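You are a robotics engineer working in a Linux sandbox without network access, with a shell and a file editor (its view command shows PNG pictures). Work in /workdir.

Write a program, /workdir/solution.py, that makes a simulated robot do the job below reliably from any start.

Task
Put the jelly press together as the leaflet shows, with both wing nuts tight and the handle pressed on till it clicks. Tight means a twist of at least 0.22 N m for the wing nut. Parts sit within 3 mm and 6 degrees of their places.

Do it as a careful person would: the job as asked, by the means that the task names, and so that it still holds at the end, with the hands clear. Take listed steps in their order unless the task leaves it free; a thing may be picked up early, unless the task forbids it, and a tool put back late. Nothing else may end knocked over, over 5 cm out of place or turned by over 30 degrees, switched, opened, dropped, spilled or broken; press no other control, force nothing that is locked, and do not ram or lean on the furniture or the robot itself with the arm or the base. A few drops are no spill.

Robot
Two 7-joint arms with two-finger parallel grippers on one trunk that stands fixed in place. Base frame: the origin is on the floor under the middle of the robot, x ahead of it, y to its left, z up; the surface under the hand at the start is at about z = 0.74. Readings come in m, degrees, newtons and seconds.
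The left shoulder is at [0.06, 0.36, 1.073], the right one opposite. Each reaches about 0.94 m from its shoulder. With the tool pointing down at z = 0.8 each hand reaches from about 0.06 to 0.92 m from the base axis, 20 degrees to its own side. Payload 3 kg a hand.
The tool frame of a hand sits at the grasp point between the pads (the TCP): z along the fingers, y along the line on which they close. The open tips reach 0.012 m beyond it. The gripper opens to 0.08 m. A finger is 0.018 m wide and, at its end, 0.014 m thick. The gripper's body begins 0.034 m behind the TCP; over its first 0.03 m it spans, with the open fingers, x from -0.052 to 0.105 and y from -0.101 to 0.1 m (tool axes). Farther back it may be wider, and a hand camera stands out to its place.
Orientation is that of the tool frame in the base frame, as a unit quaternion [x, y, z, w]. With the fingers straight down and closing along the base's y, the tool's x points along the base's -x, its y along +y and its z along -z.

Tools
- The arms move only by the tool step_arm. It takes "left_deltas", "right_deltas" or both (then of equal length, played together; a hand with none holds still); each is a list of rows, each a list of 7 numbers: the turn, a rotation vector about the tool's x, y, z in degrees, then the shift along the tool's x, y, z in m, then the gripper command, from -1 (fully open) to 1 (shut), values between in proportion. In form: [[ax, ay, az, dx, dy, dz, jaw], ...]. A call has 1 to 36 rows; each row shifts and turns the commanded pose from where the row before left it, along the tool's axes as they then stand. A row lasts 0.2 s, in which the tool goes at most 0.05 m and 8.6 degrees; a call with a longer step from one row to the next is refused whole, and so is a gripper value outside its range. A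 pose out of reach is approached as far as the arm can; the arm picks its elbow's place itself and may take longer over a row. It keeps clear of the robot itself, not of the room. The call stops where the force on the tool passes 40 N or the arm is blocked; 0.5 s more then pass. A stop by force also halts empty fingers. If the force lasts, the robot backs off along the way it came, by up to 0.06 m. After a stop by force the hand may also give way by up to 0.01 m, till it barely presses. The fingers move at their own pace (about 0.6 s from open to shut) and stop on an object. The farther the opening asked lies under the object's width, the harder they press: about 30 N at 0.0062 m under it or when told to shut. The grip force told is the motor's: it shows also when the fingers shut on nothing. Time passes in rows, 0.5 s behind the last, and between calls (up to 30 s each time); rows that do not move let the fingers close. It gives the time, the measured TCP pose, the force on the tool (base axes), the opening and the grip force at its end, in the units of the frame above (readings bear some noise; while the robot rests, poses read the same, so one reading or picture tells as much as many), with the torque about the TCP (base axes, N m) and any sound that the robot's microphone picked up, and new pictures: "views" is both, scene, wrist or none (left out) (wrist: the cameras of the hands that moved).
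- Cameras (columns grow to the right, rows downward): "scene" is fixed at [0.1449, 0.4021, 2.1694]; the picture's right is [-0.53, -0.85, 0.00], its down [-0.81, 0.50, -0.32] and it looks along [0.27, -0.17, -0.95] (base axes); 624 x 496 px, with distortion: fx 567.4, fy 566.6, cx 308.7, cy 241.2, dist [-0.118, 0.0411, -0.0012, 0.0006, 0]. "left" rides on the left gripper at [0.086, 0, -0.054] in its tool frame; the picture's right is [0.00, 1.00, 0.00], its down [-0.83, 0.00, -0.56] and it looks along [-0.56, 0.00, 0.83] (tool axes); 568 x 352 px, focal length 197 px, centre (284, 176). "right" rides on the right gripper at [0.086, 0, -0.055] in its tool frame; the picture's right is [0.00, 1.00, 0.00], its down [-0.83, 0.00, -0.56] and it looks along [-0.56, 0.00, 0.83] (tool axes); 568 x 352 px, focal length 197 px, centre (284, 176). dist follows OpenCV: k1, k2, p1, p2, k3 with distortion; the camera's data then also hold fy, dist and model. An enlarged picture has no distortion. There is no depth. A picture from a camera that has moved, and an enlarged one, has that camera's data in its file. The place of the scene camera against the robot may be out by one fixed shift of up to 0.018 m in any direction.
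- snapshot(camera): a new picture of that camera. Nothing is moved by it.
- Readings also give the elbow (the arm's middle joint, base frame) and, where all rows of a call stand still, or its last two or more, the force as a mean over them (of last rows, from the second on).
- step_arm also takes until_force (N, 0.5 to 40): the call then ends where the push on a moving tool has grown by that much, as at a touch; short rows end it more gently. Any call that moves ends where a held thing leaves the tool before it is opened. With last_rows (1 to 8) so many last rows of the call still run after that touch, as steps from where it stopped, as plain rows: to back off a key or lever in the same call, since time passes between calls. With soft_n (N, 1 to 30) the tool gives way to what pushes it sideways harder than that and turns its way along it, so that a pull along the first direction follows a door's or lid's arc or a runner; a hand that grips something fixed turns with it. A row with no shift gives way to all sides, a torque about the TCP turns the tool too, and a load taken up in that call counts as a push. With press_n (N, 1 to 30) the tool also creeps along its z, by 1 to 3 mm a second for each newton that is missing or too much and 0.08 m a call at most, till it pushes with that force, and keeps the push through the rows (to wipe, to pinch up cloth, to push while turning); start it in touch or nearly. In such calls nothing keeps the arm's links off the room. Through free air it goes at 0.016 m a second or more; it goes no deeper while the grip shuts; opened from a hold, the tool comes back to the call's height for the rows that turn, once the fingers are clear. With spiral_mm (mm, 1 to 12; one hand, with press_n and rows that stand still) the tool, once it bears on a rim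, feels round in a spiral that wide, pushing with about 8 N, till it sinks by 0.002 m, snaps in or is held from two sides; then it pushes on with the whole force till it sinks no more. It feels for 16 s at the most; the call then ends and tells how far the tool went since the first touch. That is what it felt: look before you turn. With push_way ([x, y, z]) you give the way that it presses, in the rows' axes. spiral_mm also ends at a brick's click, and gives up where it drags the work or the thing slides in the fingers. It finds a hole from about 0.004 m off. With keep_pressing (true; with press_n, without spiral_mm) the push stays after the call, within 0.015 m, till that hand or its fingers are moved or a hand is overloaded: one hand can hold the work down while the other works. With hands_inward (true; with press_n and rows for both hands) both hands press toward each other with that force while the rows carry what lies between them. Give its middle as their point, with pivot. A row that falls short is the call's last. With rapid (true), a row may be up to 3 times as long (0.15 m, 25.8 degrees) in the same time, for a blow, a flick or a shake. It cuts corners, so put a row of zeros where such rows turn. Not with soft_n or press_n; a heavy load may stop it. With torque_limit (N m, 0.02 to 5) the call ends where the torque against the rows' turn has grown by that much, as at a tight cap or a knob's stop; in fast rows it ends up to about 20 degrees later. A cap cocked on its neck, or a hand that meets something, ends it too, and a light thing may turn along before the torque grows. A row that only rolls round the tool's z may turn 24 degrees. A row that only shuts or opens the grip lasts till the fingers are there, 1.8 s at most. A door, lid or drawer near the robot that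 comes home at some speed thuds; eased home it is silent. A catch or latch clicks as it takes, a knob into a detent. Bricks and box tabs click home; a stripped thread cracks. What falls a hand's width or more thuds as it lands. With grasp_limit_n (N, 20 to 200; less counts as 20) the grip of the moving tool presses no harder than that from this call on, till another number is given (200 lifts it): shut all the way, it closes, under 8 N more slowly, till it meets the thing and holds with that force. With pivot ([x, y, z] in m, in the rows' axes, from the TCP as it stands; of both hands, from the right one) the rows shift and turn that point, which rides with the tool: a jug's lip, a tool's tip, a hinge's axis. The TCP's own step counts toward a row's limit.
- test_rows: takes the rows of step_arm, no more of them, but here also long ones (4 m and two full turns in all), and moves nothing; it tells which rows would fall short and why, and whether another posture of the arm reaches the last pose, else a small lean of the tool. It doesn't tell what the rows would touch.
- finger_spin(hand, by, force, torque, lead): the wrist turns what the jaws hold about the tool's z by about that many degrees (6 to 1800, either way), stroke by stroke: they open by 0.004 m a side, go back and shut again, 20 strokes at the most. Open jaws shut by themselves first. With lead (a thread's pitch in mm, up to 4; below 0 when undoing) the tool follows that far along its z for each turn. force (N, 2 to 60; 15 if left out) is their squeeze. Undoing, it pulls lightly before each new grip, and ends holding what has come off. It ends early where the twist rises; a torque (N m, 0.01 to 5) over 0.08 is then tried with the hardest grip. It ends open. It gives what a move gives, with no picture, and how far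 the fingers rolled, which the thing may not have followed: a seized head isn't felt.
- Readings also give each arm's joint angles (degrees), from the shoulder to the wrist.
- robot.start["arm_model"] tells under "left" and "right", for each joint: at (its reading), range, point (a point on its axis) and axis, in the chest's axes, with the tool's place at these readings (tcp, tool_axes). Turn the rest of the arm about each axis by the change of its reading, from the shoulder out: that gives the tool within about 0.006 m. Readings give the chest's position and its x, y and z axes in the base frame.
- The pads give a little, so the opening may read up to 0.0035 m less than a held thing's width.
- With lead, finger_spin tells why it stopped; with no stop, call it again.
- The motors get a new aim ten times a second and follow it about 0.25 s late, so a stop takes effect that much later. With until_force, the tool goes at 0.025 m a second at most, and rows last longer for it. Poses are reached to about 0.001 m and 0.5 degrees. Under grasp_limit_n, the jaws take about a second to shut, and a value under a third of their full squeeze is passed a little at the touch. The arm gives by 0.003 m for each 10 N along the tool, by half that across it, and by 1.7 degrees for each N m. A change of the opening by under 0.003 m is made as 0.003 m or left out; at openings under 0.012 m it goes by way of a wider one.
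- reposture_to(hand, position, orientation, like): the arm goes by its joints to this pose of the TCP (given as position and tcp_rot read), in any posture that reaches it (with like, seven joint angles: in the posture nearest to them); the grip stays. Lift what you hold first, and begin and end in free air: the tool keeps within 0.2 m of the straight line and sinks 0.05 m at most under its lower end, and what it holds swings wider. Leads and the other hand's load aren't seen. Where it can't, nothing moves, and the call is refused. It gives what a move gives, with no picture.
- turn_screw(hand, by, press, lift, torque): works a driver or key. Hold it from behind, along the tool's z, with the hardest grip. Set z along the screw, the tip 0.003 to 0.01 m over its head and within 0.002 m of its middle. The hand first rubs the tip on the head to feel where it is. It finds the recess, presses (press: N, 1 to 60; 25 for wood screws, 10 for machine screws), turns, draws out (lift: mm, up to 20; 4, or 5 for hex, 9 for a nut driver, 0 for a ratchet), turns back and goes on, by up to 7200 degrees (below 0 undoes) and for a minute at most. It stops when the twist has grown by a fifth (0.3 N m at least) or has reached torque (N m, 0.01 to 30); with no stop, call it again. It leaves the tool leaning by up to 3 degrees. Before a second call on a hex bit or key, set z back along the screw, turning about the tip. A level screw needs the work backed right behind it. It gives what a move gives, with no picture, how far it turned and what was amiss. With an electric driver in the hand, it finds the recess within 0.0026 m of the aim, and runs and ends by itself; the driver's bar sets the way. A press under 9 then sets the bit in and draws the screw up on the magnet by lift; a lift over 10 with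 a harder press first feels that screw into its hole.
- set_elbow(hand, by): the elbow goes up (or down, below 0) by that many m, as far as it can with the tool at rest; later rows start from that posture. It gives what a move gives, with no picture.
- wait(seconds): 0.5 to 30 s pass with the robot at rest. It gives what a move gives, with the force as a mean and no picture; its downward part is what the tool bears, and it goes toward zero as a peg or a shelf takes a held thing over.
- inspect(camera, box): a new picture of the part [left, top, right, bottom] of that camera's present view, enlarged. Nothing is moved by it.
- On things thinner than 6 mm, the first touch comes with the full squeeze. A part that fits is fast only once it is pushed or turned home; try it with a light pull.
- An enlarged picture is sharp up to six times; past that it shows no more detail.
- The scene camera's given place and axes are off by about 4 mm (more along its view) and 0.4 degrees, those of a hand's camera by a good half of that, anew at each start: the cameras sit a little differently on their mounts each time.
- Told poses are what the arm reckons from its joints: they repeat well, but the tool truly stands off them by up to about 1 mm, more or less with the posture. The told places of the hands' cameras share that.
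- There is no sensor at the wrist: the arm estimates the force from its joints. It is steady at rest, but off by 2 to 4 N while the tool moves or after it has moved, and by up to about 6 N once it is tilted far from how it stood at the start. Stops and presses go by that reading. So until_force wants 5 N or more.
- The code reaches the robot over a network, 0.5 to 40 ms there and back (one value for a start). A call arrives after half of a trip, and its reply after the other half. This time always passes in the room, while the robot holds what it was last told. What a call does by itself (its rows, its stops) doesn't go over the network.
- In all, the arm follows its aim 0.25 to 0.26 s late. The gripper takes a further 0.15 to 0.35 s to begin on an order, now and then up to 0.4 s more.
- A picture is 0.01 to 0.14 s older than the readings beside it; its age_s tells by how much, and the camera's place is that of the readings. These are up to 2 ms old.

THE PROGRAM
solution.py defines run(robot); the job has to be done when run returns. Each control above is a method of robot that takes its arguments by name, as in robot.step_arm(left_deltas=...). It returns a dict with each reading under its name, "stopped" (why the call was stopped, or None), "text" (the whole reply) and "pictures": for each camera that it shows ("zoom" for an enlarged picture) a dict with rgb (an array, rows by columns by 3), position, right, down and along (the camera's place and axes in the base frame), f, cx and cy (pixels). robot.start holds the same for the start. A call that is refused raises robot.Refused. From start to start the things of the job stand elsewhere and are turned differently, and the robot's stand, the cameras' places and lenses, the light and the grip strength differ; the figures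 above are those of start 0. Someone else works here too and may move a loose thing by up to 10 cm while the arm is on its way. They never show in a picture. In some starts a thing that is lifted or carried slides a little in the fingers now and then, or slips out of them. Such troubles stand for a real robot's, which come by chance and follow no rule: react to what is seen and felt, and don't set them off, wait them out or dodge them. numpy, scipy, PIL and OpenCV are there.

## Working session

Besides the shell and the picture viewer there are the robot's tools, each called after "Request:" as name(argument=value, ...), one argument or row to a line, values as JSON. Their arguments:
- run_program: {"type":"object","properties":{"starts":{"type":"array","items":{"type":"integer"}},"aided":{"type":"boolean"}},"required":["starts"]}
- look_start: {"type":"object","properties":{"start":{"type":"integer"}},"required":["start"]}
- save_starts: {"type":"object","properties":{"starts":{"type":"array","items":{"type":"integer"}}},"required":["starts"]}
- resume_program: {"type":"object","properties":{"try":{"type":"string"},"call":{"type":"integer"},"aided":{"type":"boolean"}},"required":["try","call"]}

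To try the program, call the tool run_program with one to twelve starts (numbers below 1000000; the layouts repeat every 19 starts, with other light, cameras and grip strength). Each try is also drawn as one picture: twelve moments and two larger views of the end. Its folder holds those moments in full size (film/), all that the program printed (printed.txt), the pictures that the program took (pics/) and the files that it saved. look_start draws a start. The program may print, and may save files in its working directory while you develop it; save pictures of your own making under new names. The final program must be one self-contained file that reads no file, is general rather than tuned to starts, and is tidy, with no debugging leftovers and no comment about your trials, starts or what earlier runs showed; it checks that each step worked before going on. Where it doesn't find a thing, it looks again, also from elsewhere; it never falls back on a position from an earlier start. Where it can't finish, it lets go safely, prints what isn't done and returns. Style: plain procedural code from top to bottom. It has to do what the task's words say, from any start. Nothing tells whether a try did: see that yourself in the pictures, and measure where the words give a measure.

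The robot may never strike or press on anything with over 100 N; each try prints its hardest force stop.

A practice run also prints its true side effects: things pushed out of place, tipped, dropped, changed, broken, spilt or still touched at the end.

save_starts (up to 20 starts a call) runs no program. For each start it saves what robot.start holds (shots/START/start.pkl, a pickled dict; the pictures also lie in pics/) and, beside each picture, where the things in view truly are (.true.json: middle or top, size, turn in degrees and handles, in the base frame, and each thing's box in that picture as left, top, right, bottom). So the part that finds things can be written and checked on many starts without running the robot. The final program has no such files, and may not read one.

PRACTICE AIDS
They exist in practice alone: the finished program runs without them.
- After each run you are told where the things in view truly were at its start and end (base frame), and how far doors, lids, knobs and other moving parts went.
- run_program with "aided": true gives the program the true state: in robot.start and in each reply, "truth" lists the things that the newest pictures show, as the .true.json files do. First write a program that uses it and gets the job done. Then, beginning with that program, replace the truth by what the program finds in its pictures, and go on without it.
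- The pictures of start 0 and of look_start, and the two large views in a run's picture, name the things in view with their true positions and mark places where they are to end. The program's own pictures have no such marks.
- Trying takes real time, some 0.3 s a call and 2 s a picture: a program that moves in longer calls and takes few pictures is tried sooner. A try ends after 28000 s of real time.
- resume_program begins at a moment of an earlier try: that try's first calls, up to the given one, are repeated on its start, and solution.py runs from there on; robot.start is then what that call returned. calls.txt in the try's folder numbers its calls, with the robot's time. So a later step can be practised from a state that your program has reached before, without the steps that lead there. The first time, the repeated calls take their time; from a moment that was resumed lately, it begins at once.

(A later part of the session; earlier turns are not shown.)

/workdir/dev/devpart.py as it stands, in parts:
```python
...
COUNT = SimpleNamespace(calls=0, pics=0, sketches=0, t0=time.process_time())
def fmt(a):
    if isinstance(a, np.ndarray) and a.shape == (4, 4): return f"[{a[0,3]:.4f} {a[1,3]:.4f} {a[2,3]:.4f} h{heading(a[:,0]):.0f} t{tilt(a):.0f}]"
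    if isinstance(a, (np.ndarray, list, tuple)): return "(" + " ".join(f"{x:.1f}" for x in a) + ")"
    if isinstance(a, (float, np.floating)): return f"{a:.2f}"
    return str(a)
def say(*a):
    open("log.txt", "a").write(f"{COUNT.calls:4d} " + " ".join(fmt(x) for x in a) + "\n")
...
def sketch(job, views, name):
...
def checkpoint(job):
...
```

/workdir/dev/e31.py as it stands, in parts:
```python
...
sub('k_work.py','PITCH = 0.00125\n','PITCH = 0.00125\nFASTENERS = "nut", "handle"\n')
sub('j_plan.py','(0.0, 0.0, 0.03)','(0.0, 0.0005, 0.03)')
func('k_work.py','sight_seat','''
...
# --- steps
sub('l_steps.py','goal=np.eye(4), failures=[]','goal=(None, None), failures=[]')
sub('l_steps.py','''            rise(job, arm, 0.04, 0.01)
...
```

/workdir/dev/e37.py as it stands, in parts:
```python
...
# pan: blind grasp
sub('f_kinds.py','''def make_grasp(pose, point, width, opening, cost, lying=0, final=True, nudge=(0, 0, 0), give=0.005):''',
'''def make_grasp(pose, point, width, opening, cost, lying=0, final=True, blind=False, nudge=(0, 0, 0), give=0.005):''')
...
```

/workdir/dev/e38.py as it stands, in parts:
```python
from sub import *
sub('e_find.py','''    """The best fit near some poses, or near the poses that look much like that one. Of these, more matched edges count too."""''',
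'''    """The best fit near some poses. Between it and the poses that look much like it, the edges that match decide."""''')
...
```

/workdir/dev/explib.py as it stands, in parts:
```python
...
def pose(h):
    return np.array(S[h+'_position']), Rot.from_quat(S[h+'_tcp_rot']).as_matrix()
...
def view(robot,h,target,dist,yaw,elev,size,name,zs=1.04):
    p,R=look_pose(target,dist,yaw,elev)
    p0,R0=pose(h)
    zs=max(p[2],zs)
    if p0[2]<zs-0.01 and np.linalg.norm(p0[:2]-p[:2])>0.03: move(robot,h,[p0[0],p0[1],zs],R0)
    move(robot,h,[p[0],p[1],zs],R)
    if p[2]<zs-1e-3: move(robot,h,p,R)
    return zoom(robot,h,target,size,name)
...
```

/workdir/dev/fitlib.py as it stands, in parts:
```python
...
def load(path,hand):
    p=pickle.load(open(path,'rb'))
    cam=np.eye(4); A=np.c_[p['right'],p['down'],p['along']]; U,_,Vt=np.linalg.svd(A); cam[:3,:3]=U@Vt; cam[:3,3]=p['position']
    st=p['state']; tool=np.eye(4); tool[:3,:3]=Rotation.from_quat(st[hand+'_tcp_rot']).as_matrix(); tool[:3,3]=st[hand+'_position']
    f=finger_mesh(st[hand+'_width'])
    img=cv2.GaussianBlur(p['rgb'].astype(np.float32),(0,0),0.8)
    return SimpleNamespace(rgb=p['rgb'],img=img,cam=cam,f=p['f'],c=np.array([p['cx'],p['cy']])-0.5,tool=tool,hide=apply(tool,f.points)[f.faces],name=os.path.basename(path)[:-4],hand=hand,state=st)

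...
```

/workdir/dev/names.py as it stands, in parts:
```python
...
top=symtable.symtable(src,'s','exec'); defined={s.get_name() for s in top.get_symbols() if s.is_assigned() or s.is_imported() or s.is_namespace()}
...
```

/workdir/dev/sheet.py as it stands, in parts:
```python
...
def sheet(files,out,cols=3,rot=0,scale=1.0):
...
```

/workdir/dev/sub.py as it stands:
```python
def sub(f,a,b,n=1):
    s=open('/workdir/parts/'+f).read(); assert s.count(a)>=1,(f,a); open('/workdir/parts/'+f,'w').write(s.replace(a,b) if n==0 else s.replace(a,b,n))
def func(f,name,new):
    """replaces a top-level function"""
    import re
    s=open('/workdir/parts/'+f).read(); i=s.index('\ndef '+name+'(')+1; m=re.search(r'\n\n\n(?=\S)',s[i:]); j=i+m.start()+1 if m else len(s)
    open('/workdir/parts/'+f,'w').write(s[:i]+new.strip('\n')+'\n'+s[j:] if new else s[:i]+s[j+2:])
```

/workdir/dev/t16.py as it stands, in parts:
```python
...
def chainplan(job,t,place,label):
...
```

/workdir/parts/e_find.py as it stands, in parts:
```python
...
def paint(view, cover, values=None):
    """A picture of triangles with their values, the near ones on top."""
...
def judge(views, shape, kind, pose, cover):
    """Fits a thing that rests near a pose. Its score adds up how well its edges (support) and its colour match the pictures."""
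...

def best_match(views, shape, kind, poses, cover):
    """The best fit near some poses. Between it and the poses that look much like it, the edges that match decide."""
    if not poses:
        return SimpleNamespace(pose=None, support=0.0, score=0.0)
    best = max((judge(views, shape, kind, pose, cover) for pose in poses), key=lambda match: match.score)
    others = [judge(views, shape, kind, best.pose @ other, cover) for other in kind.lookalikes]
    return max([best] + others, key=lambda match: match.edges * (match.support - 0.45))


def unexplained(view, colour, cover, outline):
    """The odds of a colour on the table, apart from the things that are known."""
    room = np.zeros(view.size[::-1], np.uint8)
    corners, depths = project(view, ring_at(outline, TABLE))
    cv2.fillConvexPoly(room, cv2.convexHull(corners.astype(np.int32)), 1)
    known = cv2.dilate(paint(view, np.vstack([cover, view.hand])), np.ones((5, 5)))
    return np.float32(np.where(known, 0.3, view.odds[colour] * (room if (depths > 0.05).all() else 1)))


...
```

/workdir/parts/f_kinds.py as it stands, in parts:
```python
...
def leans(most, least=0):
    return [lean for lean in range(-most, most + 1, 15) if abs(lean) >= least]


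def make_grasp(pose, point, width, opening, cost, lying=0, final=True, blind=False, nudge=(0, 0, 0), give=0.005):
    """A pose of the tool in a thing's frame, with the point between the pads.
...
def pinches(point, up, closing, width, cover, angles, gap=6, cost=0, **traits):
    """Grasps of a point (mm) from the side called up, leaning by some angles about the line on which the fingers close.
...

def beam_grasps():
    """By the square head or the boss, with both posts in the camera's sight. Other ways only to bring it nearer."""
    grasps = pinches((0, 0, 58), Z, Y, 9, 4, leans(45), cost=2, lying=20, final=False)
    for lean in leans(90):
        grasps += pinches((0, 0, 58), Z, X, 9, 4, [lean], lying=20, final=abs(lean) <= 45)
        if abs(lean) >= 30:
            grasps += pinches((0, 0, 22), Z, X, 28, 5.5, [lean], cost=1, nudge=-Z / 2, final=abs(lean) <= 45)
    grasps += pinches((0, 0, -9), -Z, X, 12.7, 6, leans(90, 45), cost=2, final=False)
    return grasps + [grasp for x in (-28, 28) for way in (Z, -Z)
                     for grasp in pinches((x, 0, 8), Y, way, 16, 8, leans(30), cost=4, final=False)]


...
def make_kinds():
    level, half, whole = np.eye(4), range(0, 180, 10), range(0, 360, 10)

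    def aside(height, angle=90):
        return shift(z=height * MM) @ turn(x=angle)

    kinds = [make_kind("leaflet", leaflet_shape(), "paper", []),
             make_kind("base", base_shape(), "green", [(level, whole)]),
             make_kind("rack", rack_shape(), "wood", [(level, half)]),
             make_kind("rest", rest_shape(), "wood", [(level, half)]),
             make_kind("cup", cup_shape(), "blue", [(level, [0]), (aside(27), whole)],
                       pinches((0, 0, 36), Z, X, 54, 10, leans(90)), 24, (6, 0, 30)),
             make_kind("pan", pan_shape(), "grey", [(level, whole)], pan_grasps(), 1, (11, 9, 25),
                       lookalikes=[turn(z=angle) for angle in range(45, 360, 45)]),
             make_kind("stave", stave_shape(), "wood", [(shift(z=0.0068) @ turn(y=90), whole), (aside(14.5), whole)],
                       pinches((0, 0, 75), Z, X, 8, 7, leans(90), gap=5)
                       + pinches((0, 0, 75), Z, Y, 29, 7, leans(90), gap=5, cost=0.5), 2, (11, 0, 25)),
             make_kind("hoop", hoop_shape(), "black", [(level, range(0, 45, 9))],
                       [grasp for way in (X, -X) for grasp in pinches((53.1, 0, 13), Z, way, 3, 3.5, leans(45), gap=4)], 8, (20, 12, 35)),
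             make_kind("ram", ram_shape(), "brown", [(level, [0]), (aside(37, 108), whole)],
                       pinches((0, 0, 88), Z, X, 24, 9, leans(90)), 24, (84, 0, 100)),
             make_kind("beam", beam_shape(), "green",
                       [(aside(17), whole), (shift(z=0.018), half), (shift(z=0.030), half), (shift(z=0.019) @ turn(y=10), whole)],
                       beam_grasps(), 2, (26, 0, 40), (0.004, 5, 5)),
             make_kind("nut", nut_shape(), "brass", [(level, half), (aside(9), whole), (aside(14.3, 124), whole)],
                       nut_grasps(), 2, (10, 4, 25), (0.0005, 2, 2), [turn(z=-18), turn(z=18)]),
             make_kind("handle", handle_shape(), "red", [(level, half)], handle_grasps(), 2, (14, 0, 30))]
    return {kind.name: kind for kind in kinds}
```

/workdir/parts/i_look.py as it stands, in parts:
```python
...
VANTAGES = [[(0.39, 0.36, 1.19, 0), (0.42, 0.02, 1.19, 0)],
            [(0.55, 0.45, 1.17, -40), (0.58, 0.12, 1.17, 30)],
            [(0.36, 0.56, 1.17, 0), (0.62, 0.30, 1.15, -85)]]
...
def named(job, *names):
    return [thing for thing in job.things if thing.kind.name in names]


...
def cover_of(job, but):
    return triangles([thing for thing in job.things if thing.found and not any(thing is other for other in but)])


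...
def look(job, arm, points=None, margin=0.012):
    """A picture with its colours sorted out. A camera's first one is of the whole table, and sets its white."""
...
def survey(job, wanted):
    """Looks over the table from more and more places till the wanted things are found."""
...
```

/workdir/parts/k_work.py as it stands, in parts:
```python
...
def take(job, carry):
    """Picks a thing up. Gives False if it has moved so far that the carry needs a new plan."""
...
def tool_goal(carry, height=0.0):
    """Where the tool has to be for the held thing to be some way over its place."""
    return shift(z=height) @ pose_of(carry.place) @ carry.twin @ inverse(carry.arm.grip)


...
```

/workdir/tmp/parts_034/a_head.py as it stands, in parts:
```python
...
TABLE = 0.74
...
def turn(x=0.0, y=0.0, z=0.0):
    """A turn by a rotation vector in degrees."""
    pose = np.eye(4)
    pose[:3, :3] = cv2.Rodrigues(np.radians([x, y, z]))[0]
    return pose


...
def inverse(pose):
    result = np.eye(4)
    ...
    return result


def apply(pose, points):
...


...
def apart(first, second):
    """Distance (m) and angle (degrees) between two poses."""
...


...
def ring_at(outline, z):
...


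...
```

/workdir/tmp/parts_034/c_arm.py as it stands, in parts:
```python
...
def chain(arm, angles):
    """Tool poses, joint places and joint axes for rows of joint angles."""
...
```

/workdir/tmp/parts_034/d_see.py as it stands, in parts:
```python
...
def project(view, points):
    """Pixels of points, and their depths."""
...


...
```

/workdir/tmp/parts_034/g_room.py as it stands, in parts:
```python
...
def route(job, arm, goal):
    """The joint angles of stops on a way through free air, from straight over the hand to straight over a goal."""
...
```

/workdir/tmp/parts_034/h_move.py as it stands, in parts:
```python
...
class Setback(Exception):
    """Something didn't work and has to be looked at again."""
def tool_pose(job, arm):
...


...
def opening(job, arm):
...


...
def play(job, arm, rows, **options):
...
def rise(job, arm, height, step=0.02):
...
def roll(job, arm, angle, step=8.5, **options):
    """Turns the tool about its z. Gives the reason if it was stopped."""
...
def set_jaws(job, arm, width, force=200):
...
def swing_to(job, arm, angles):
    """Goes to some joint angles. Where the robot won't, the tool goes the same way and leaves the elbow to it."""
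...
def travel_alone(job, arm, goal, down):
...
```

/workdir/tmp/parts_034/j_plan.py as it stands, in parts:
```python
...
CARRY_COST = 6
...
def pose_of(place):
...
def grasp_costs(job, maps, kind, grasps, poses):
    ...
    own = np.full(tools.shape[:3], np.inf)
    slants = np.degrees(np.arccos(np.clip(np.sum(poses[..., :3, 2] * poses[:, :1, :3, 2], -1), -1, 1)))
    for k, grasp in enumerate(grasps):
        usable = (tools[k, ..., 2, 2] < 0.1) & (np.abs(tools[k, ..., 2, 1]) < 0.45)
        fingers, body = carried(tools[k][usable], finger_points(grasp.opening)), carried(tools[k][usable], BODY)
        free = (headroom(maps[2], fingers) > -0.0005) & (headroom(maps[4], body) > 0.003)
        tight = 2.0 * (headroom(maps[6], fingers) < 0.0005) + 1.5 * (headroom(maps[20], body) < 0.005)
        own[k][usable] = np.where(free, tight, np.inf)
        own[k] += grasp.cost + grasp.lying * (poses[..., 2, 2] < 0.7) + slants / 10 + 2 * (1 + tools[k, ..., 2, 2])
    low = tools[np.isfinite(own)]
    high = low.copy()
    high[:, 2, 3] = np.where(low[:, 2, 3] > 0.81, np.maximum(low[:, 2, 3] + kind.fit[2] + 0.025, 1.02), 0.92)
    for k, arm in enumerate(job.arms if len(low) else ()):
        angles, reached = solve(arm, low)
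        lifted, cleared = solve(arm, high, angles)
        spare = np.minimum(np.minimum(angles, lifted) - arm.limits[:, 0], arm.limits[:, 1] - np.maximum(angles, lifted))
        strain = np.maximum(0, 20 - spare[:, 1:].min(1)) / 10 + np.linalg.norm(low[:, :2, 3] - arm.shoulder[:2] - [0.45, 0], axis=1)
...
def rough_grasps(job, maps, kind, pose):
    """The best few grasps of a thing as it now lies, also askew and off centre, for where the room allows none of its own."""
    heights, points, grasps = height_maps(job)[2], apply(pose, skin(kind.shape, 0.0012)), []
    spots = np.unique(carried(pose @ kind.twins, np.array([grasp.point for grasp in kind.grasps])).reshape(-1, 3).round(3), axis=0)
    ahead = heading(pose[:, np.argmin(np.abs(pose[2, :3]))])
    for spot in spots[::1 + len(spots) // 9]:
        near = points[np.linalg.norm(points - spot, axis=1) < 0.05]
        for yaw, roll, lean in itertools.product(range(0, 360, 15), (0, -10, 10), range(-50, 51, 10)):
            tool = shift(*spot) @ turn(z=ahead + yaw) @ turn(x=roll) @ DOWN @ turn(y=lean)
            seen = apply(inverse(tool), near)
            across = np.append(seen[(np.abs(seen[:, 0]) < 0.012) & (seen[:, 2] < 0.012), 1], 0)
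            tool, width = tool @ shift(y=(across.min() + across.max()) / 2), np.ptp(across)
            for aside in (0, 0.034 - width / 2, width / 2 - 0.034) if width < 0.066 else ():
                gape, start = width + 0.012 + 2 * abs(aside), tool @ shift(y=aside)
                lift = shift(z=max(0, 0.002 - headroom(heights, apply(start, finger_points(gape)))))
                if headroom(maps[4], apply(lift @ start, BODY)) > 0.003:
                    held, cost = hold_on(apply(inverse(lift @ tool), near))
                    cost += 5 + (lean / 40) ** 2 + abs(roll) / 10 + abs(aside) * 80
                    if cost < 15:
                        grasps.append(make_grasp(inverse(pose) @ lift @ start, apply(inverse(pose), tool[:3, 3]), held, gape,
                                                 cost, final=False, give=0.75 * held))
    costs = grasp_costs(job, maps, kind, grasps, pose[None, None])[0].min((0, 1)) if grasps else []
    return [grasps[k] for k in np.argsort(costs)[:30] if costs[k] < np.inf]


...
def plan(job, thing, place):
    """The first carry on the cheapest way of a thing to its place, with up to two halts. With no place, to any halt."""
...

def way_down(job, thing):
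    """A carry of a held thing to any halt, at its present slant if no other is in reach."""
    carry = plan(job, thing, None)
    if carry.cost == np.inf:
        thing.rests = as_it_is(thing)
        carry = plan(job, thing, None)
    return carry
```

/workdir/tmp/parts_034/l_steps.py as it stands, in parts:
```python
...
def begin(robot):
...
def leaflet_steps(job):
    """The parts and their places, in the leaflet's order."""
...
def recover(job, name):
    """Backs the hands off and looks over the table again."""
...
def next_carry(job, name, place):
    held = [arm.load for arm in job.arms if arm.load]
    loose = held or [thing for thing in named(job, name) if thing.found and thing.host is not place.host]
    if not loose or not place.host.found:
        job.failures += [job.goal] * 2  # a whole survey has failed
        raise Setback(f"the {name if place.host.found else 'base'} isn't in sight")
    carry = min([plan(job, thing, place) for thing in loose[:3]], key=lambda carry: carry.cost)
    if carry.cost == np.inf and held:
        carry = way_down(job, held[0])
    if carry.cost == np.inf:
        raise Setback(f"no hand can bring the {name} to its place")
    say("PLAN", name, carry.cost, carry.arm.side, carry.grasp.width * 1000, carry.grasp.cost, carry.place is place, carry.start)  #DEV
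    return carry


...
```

View /workdir/tmp/s.png

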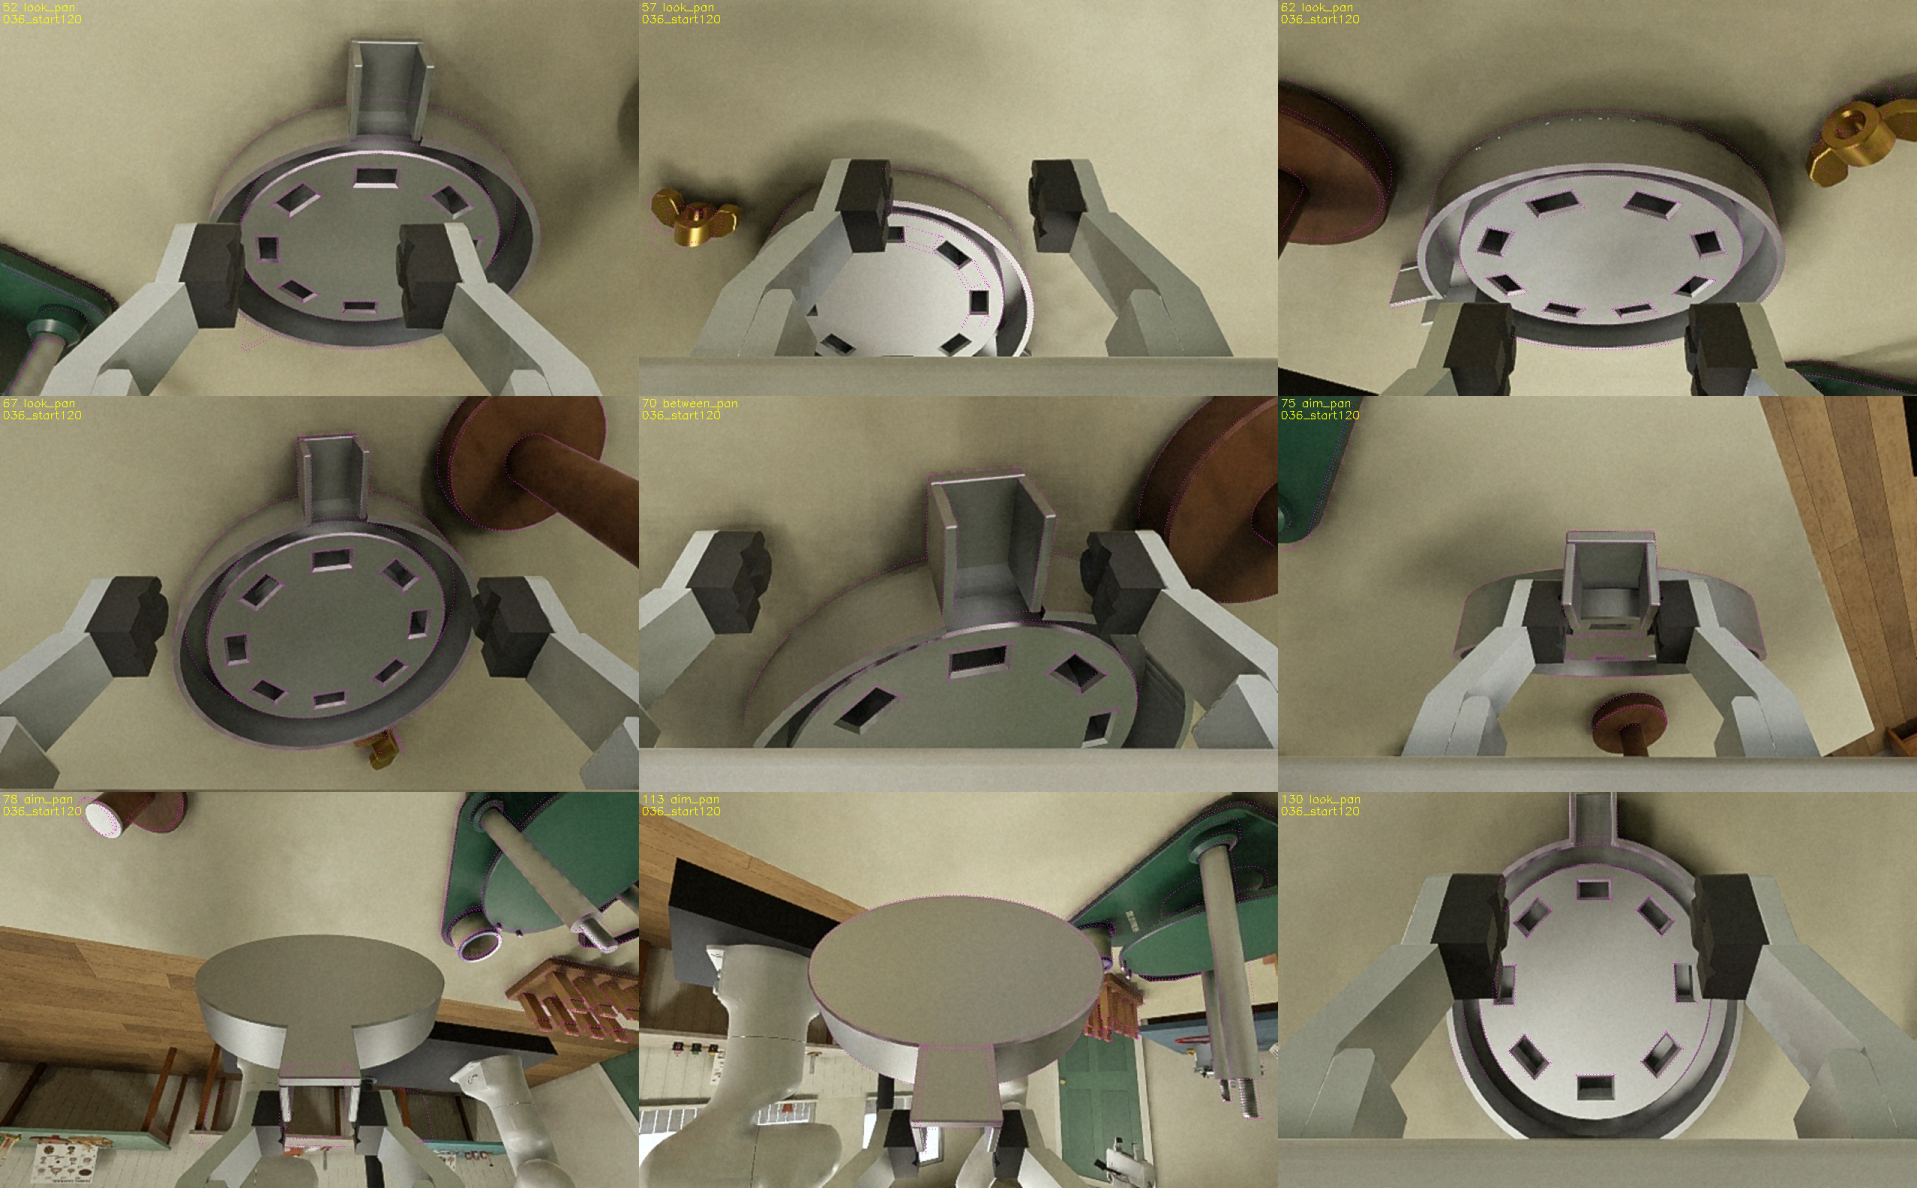

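```bash
cd /workdir/dev; cat > t36.py <<'E'
from lib import *
ims=[]
for r,c in (('036_start120',52),('036_start120',57),('036_start120',62)):
    v,job=loadp(f'../runs/{r}/p{c:04d}.pkl')
    t,=named(job,'pan'); cover=cover_of(job,[t])
    best=judge([v],t.shape,t.kind,t.pose,cover)
    M=[best]+[judge([v],t.shape,t.kind,best.pose@o,cover) for o in t.kind.lookalikes]
    print(fmt(t.pose))
    for x in M: print('  ',fmt(x.pose),f'{x.support:.2f} {x.score:.2f} {x.edges} {x.edges*(x.support-.45):.0f}')
    ims+=[draw(v,[(t.shape,best.pose)],1.5),draw(v,[(t.shape,max(M,key=lambda x:x.edges*(x.support-.45)).pose)],1.5)]
sheet(ims,2)
E
python t36.py
```

```text
[0.5948 0.3401 0.7407 h-106 t0]
   [0.5971 0.3522 0.7394 h-98 t0] 0.36 0.69 1005 -89
   [0.6001 0.3619 0.7388 h-42 t0] 0.61 1.13 1035 166
   [0.6001 0.3619 0.7388 h3 t0] 0.66 1.23 966 201
   [0.6001 0.3619 0.7389 h28 t0] 0.83 1.40 985 374
   [0.6001 0.3619 0.7388 h93 t0] 0.65 1.23 985 196
   [0.6000 0.3619 0.7388 h138 t0] 0.64 1.21 1002 187
   [0.6001 0.3619 0.7388 h-177 t0] 0.59 1.12 1062 152
   [0.6000 0.3619 0.7388 h-132 t0] 0.57 1.08 1097 134
[0.5996 0.3620 0.7393 h28 t0]
   [0.5987 0.3769 0.7391 h18 t0] 0.21 0.40 575 -137
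   [0.6094 0.3879 0.7388 h49 t0] 0.32 0.59 571 -74
   [0.6100 0.3907 0.7387 h104 t0] 0.38 0.66 532 -38
   [0.6098 0.3906 0.7390 h146 t0] 0.41 0.67 466 -18
   [0.6100 0.3907 0.7388 h-165 t0] 0.40 0.66 478 -25
   [0.6100 0.3907 0.7389 h-120 t0] 0.40 0.63 479 -22
   [0.6100 0.3907 0.7389 h-75 t0] 0.41 0.66 479 -22
   [0.6088 0.3845 0.7393 h-25 t0] 0.37 0.62 541 -44
[0.6122 0.4113 0.7391 h142 t0]
   [0.6147 0.4101 0.7393 h141 t0] 0.58 1.00 1255 161
   [0.6148 0.4102 0.7393 h-175 t0] 0.58 1.00 1268 164
   [0.6148 0.4102 0.7393 h-129 t0] 0.62 1.07 1195 207
   [0.6147 0.4102 0.7393 h-84 t0] 0.66 1.11 1117 233
   [0.6148 0.4102 0.7393 h-40 t0] 0.64 1.08 1139 216
   [0.6148 0.4102 0.7393 h6 t0] 0.66 1.11 1116 231
   [0.6147 0.4102 0.7393 h50 t0] 0.61 1.04 1199 186
   [0.6148 0.4102 0.7393 h97 t0] 0.59 1.00 1251 174
```

View /workdir/tmp/s.png

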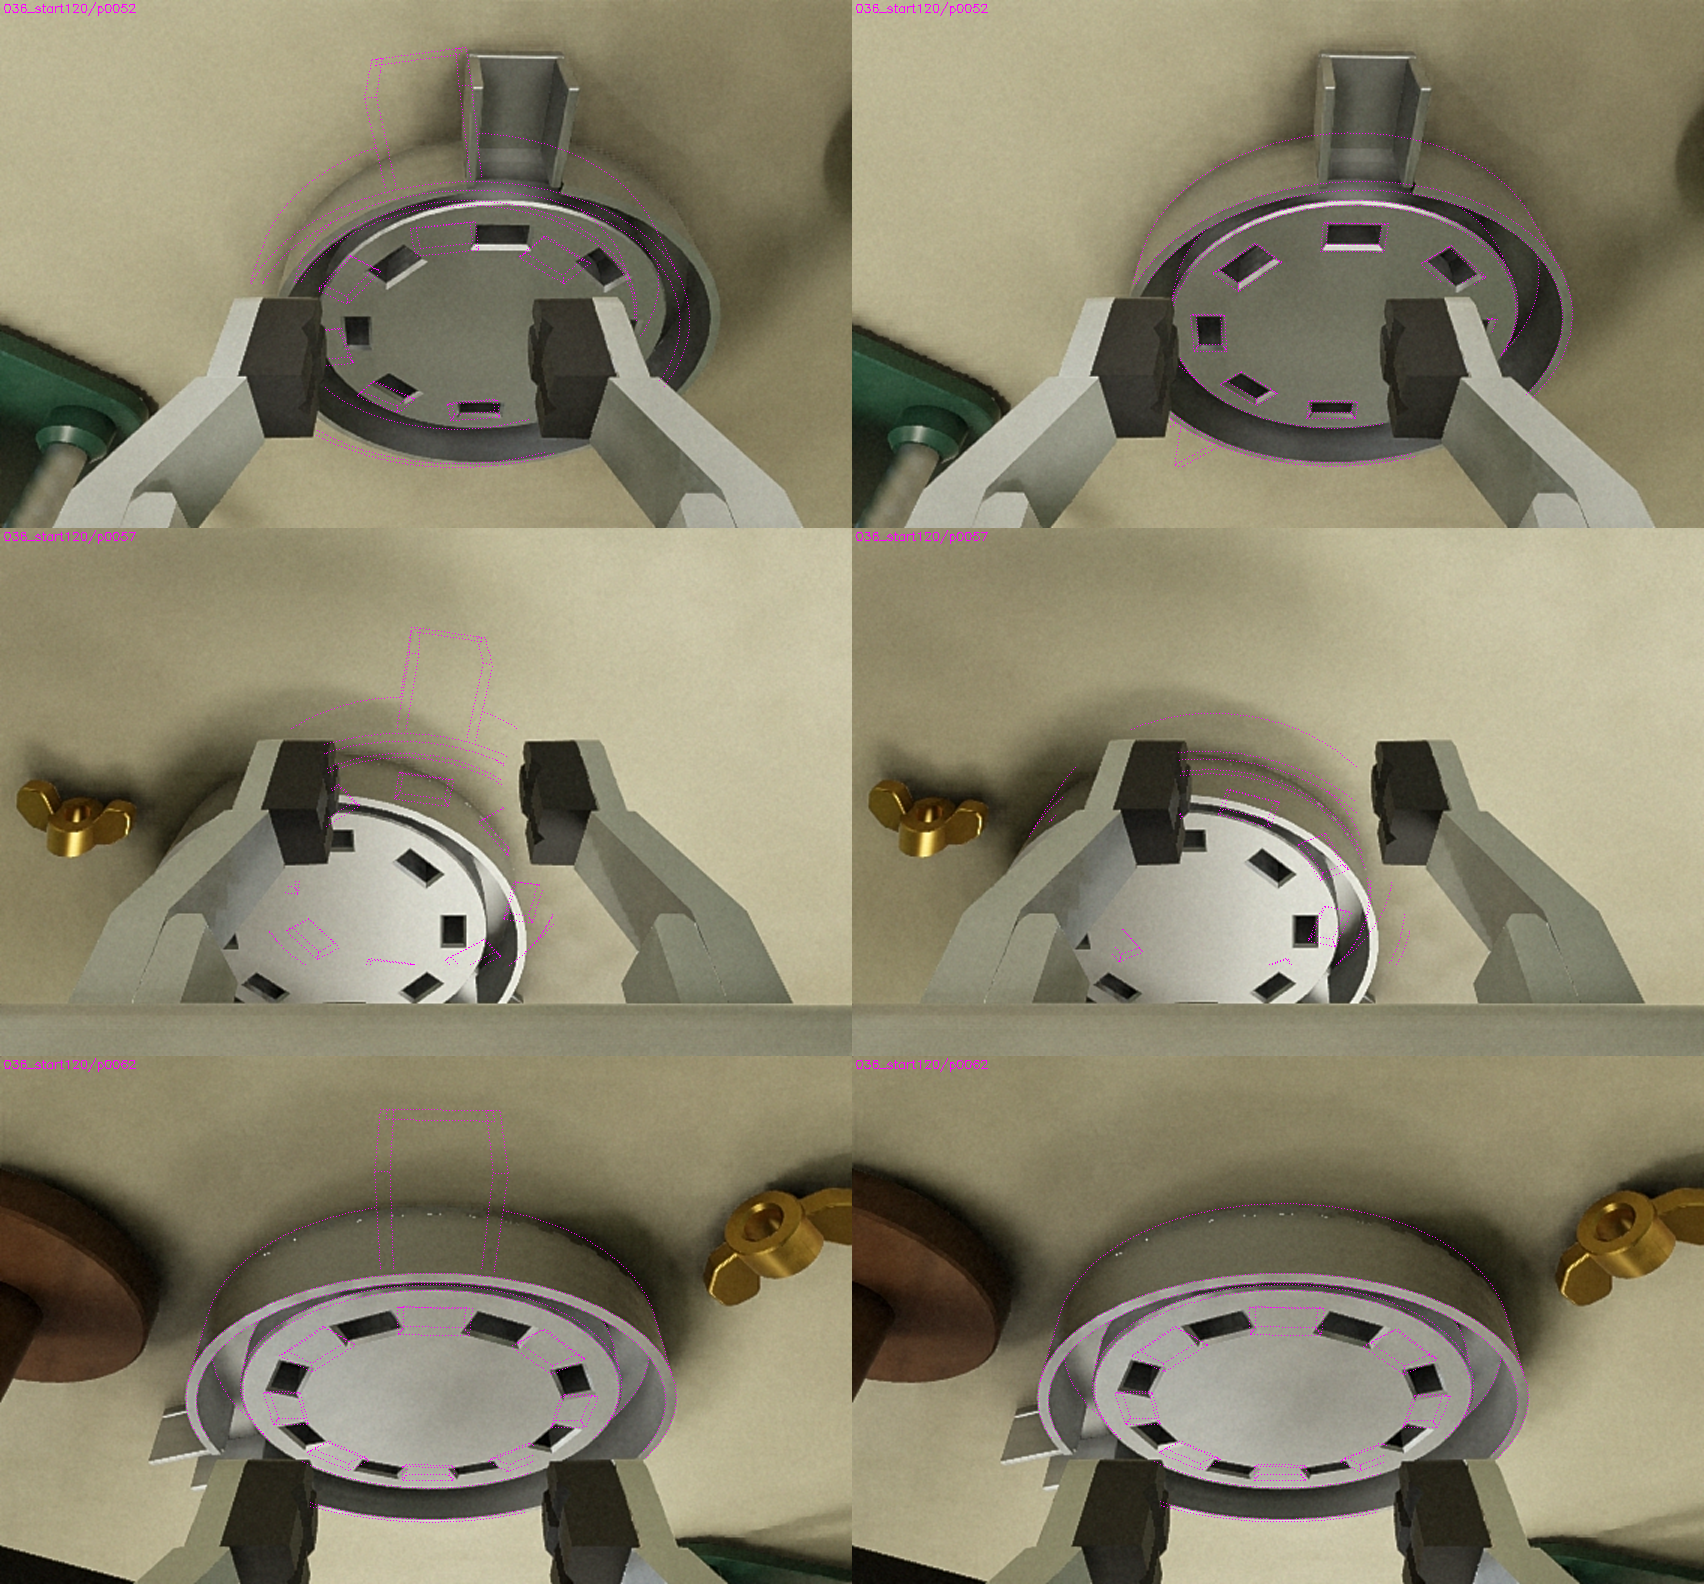

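```bash
cd /workdir/dev; cp -r ../parts ../tmp/parts_036; cat > e39.py <<'E'
from sub import *
func('e_find.py','best_match','''def best_match(views, shape, kind, poses, cover):
    """The best fit near some poses. Between it and the poses that look much like it, the edges that match decide."""
    if not poses:
        return SimpleNamespace(pose=None, support=0.0, score=0.0)
    best = max((judge(views, shape, kind, pose, cover) for pose in poses), key=lambda match: match.score)
    for _ in range(3):
        before, best = best, max([best] + [judge(views, shape, kind, best.pose @ other, cover) for other in kind.lookalikes],
                                 key=lambda match: match.edges * (match.support - 0.45))
        if best is before:
            break
    return best
''')
sub('f_kinds.py','lookalikes=[turn(z=angle) for angle in range(45, 360, 45)]','lookalikes=[turn(z=angle) for angle in (22.5, *range(45, 360, 45))]')
sub('e_find.py','''    corners, depths = project(view, ring_at(outline, TABLE))
    cv2.fillConvexPoly(room, cv2.convexHull(corners.astype(np.int32)), 1)
    known = cv2.dilate(paint(view, np.vstack([cover, view.hand])), np.ones((5, 5)))
    return np.float32(np.where(known, 0.3, view.odds[colour] * (room if (depths > 0.05).all() else 1)))''',
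'''    corners, depths = project(view, ring_at(np.vstack(np.linspace(outline, np.roll(outline, 1, 0), 40)), TABLE))
    cv2.fillConvexPoly(room, cv2.convexHull(corners[depths > 0.03].astype(np.int32)), 1)
    known = cv2.dilate(paint(view, np.vstack([cover, view.hand])), np.ones((5, 5)))
    return np.float32(np.where(known, 0.3, view.odds[colour] * room))''')
sub('f_kinds.py','''def beam_grasps():''','''def stave_grasps():
    """By the top. A lying one across its width or its thickness, at a slant so that it can be stood up."""
    grasps = pinches((0, 0, 75), Z, X, 8, 7, leans(90), gap=5) + pinches((0, 0, 75), Z, Y, 29, 7, leans(90), gap=5, cost=0.5)
    for way in (1, -1):
        grasps += pinches((0, 0, 70), X, way * Y, 29, 4, leans(60), cost=2) + pinches((0, 0, 75), Y, way * X, 8, 5, leans(60), cost=2)
        grasps += pinches((0, 0, 30), X, way * Y, 29, 4, leans(30), cost=3, final=False)
        grasps += pinches((0, 0, 30), Y, way * X, 13.6, 2, leans(30), cost=3, final=False)
    return grasps


def beam_grasps():''')
sub('f_kinds.py','''                       pinches((0, 0, 75), Z, X, 8, 7, leans(90), gap=5)
                       + pinches((0, 0, 75), Z, Y, 29, 7, leans(90), gap=5, cost=0.5), 2, (11, 0, 25)),''','''                       stave_grasps(), 2, (11, 0, 25)),''')
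sub('j_plan.py','''cost += 5 + (lean / 40) ** 2 + abs(roll) / 10 + abs(aside) * 80
                    if cost < 15:
                        grasps.append(make_grasp(inverse(pose) @ lift @ start, apply(inverse(pose), tool[:3, 3]), held, gape,
                                                 cost, final=False, give=0.75 * held))''','''cost += 5 + (lean / 40) ** 2 + abs(roll) / 10 + abs(aside) * 80
                    if cost < 15:
                        grasps.append(make_grasp(inverse(pose) @ lift @ start, apply(inverse(pose), tool[:3, 3]), held, gape,
                                                 cost + droop, final=False, give=0.75 * held))''')
sub('j_plan.py','''        near = points[np.linalg.norm(points - spot, axis=1) < 0.05]
''','''        near = points[np.linalg.norm(points - spot, axis=1) < 0.05]
        droop = 4000 * kind.shape.areas.sum() * np.linalg.norm((points.mean(0) - spot)[:2])
''')
sub('j_plan.py','''def way_down(job, thing):''','''def make_room(job, thing, place, carry):
    """The carry given, or one that takes another part out of the way if that is worth it."""
    for other in job.things:
        if other is thing or other.host or not other.found or not other.kind.grasps or apart(other.pose, thing.pose)[0] > 0.25:
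            continue
        pose, other.pose = other.pose, None
        eased = plan(job, thing, place).cost
        other.pose = pose
        if eased + CARRY_COST < carry.cost:
            aside = plan(job, other, None)
            aside.cost += eased + CARRY_COST
            carry = min(carry, aside, key=lambda carry: carry.cost)
    return carry


def way_down(job, thing):''')
sub('l_steps.py','''    held = [arm.load for arm in job.arms if arm.load]
    loose = held or [thing for thing in named(job, name) if thing.found and thing.host is not place.host]
''','''    held = next((arm.load for arm in job.arms if arm.load), None)
    loose = [held] if held else [thing for thing in named(job, name) if thing.found and thing.host is not place.host][:3]
''')
sub('l_steps.py','''    carry = min([plan(job, thing, place) for thing in loose[:3]], key=lambda carry: carry.cost)
    if carry.cost == np.inf and held:
        carry = way_down(job, held[0])
''','''    carry = min([plan(job, thing, place) for thing in loose], key=lambda carry: carry.cost)
    if held and (carry.cost == np.inf or held.kind.name != name):
        carry = way_down(job, held)
    elif not held and carry.cost > 4 * CARRY_COST:
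        carry = make_room(job, loose[0], place, carry)
''')
E
python e39.py; cd ..; python build.py; python dev/names.py; cd dev; python - <<'E'
from lib import *
for k in make_kinds().values(): print(k.name, round(k.shape.areas.sum(),4), len(k.grasps))
E
cat > t37.py <<'E'
from t16 import *
job=at_call('036_start132',343); t=[t for t in named(job,'stave') if t.host is None][0]
chainplan(job,t,leaflet_steps(job)[9][1],'132')
job=at_call('036_start120',62); t,=named(job,'pan'); place=leaflet_steps(job)[1][1]
t0=time.time(); c=plan(job,t,place); print(c.cost,time.time()-t0); c=make_room(job,t,place,c); print(c.cost,c.thing.kind.name,fmt(c.thing.pose),fmt(pose_of(c.place)),time.time()-t0)
E
python t37.py
```

```text
1821 lines
unused {'run'}
leaflet 0.4087 0
base 0.1712 0
rack 0.0596 0
rest 0.0307 0
cup 0.0211 13
pan 0.0936 10
stave 0.0088 82
hoop 0.013 14
ram 0.0204 13
beam 0.0265 58
nut 0.0029 71
handle 0.0083 63
== 132 stave [0.4900 -0.4760 0.7468 h150 t90]
   cost 25.1 right w29 open41 gc2.1 from [0.4294 -0.4410 0.7567 h150 t165] to [0.4930 0.1414 0.7562 h-120 t165] thing [0.5280 0.2020 0.7463 h-3 t90] 3s
   cost 13.6 right w29 open41 gc2.0 from [0.4930 0.1414 0.7548 h-120 t180] to [0.5193 -0.3717 0.8276 h42 t90] thing [0.5112 -0.3718 0.7576 h-0 t0] 3s
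   cost 1.1 right w8 open18 gc0.1 from [0.5113 -0.3716 0.8395 h90 t165] to [0.6299 0.0120 0.9008 h177 t165] thing [0.6298 0.0118 0.8189 h87 t0] 0s
86.24532699645982 2.508435010910034
8.583078221882372 ram [0.5561 0.5268 0.7402 h1 t0] [0.4520 0.2720 0.7400 h0 t0] 7.070153474807739
```

```bash
cd /workdir/dev; cat > e40.py <<'E'
from sub import *
sub('j_plan.py','droop = 4000 *','droop = 2000 *')
sub('j_plan.py','''        own[k] += grasp.cost + grasp.lying * (poses[..., 2, 2] < 0.7) + slants / 10 + 2 * (1 + tools[k, ..., 2, 2])''',
'''        level = 1 + tools[k, ..., 2, 2]
        own[k] += grasp.cost + grasp.lying * (poses[..., 2, 2] < 0.7) + slants / 10 + 2 * level + 3 * level ** 3''')
E
python e40.py
cat > drop.py <<'E'


# ---- development only: lets a carried thing fall, to practise finding it again
RANDOM = np.random.default_rng(int(time.time() * 1000) % 100000)
def let_fall(job, carry):
    arm = carry.arm
    goal = tool_goal(carry, carry.place.rise)
    for other in job.arms:
        if other is not arm and apart(tool_pose(job, other), other.park)[0] > 0.03: travel_alone(job, other, other.park, True)
    first, *stops = route(job, arm, goal)
    height = chain(arm, first[None])[0][0, 2, 3] - tool_pose(job, arm)[2, 3]
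    late = RANDOM.random() < 0.3
    if late:
        if height > 0.004: rise(job, arm, height)
        a = first + (stops[0] - first) * RANDOM.uniform(0, 0.6)
        if np.abs(a - first).max() > 3: swing_to(job, arm, a)
        way = chain(arm, (a + (stops[0] - first) * 0.05)[None])[0][0][:3, 3] - tool_pose(job, arm)[:3, 3]
        way = way / (np.linalg.norm(way) + 1e-9) * 0.01
    else:
        h = max(height, 0.08) * RANDOM.uniform(0.3, 1) - 0.03
        if h > 0.004: rise(job, arm, h)
        way = np.array([0, 0, 0.012])
    step = tool_pose(job, arm)[:3, :3].T @ way
    jaw = float(np.clip(1 - (opening(job, arm) + 0.004) / 0.04, -1, 1))
    spin = RANDOM.normal(0, 1.5, 3)
    say("DROP", carry.thing.kind.name, "late" if late else "early", tool_pose(job, arm))
    arm.aim = None
    play(job, arm, [[*spin, *step, jaw]] * 2 + [[*-spin, *step, jaw]] * 2)
    play(job, arm, [[0, 0, 0, 0, 0, 0, jaw]] * 3)
    arm.jaw = 1.0
    if tool_pose(job, arm)[2, 3] < 0.95: rise(job, arm, 0.04)
    set_jaws(job, arm, 0)
    say("NOT DROPPED")
def log_truth(job, name):
    reply = job.robot.snapshot(camera="scene"); COUNT.calls += 1
    T = reply.get("truth"); T = T.get("things", T) if isinstance(T, dict) else T
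    pickle.dump(T, open(f"t{COUNT.calls:04d}.pkl", "wb"))
    for t in T or []:
        if name in t["name"] and not (name == "stave" and abs(t["centre"][2] - 0.794) < 0.002 and not t.get("tilt")):
            say("TRUTH", str({k: v for k, v in t.items() if k not in ("box", "size")}))
E
cat > droptest.py <<'E'

def run(robot):
    job = begin(robot)
    for arm in job.arms: rise(job, arm, 1.17 - tool_pose(job, arm)[2, 3])
    survey(job, job.things)
    del VANTAGES[1:]
    steps = {name: place for name, place in leaflet_steps(job)[::-1]}
    names = ["stave", "stave", "stave", "cup", "hoop", "ram", "nut", "handle", "beam", "pan"]
    for name in names:
        thing = None
        try:
            job.failures = []
            loose = [t for t in named(job, name) if t.found and (t.host or name != "stave")]
            for _ in range(3):
                carry = plan(job, loose[RANDOM.integers(len(loose))], steps[name])
                if carry.cost == np.inf: raise Setback("no plan")
                if take(job, carry): break
            else: raise Setback("no take")
            thing = carry.thing
            let_fall(job, carry)
            set_jaws(job, carry.arm, 0.08); carry.arm.load = None
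        except job.mishaps as setback:
            say("SETBACK", str(setback))
        try:
            if thing:
                spot = tool_pose(job, carry.arm)[:3, 3] * [1, 1, 0] + [0, 0, 0.76]
                thing.host = None; thing.found = False; thing.pose = None
            recover(job, name)
            if thing:
                log_truth(job, name)
                v = look(job, job.arms[1], spot[None], 0.14); sketch(job, [v], "dropped_" + name)
                say("RESULT", name, thing.found, thing.pose)
                checkpoint(job)
        except job.mishaps as setback:
            say("SETBACK2", str(setback))
E
cd ..; python build.py dev/drop.py dev/droptest.py; grep -n "truth" -r dev/resume.py | head -3 | cut -c1-200; python - <<'E'
import pickle,glob
f=sorted(glob.glob('/workdir/runs/00[3-9]*/*.pkl'))[:400]
for x in f:
    p=pickle.load(open(x,'rb'))
    if isinstance(p,dict) and p.get('truth'): print(x,type(p['truth']),str(p['truth'])[:400]); break
E
```

```text
1897 lines
```

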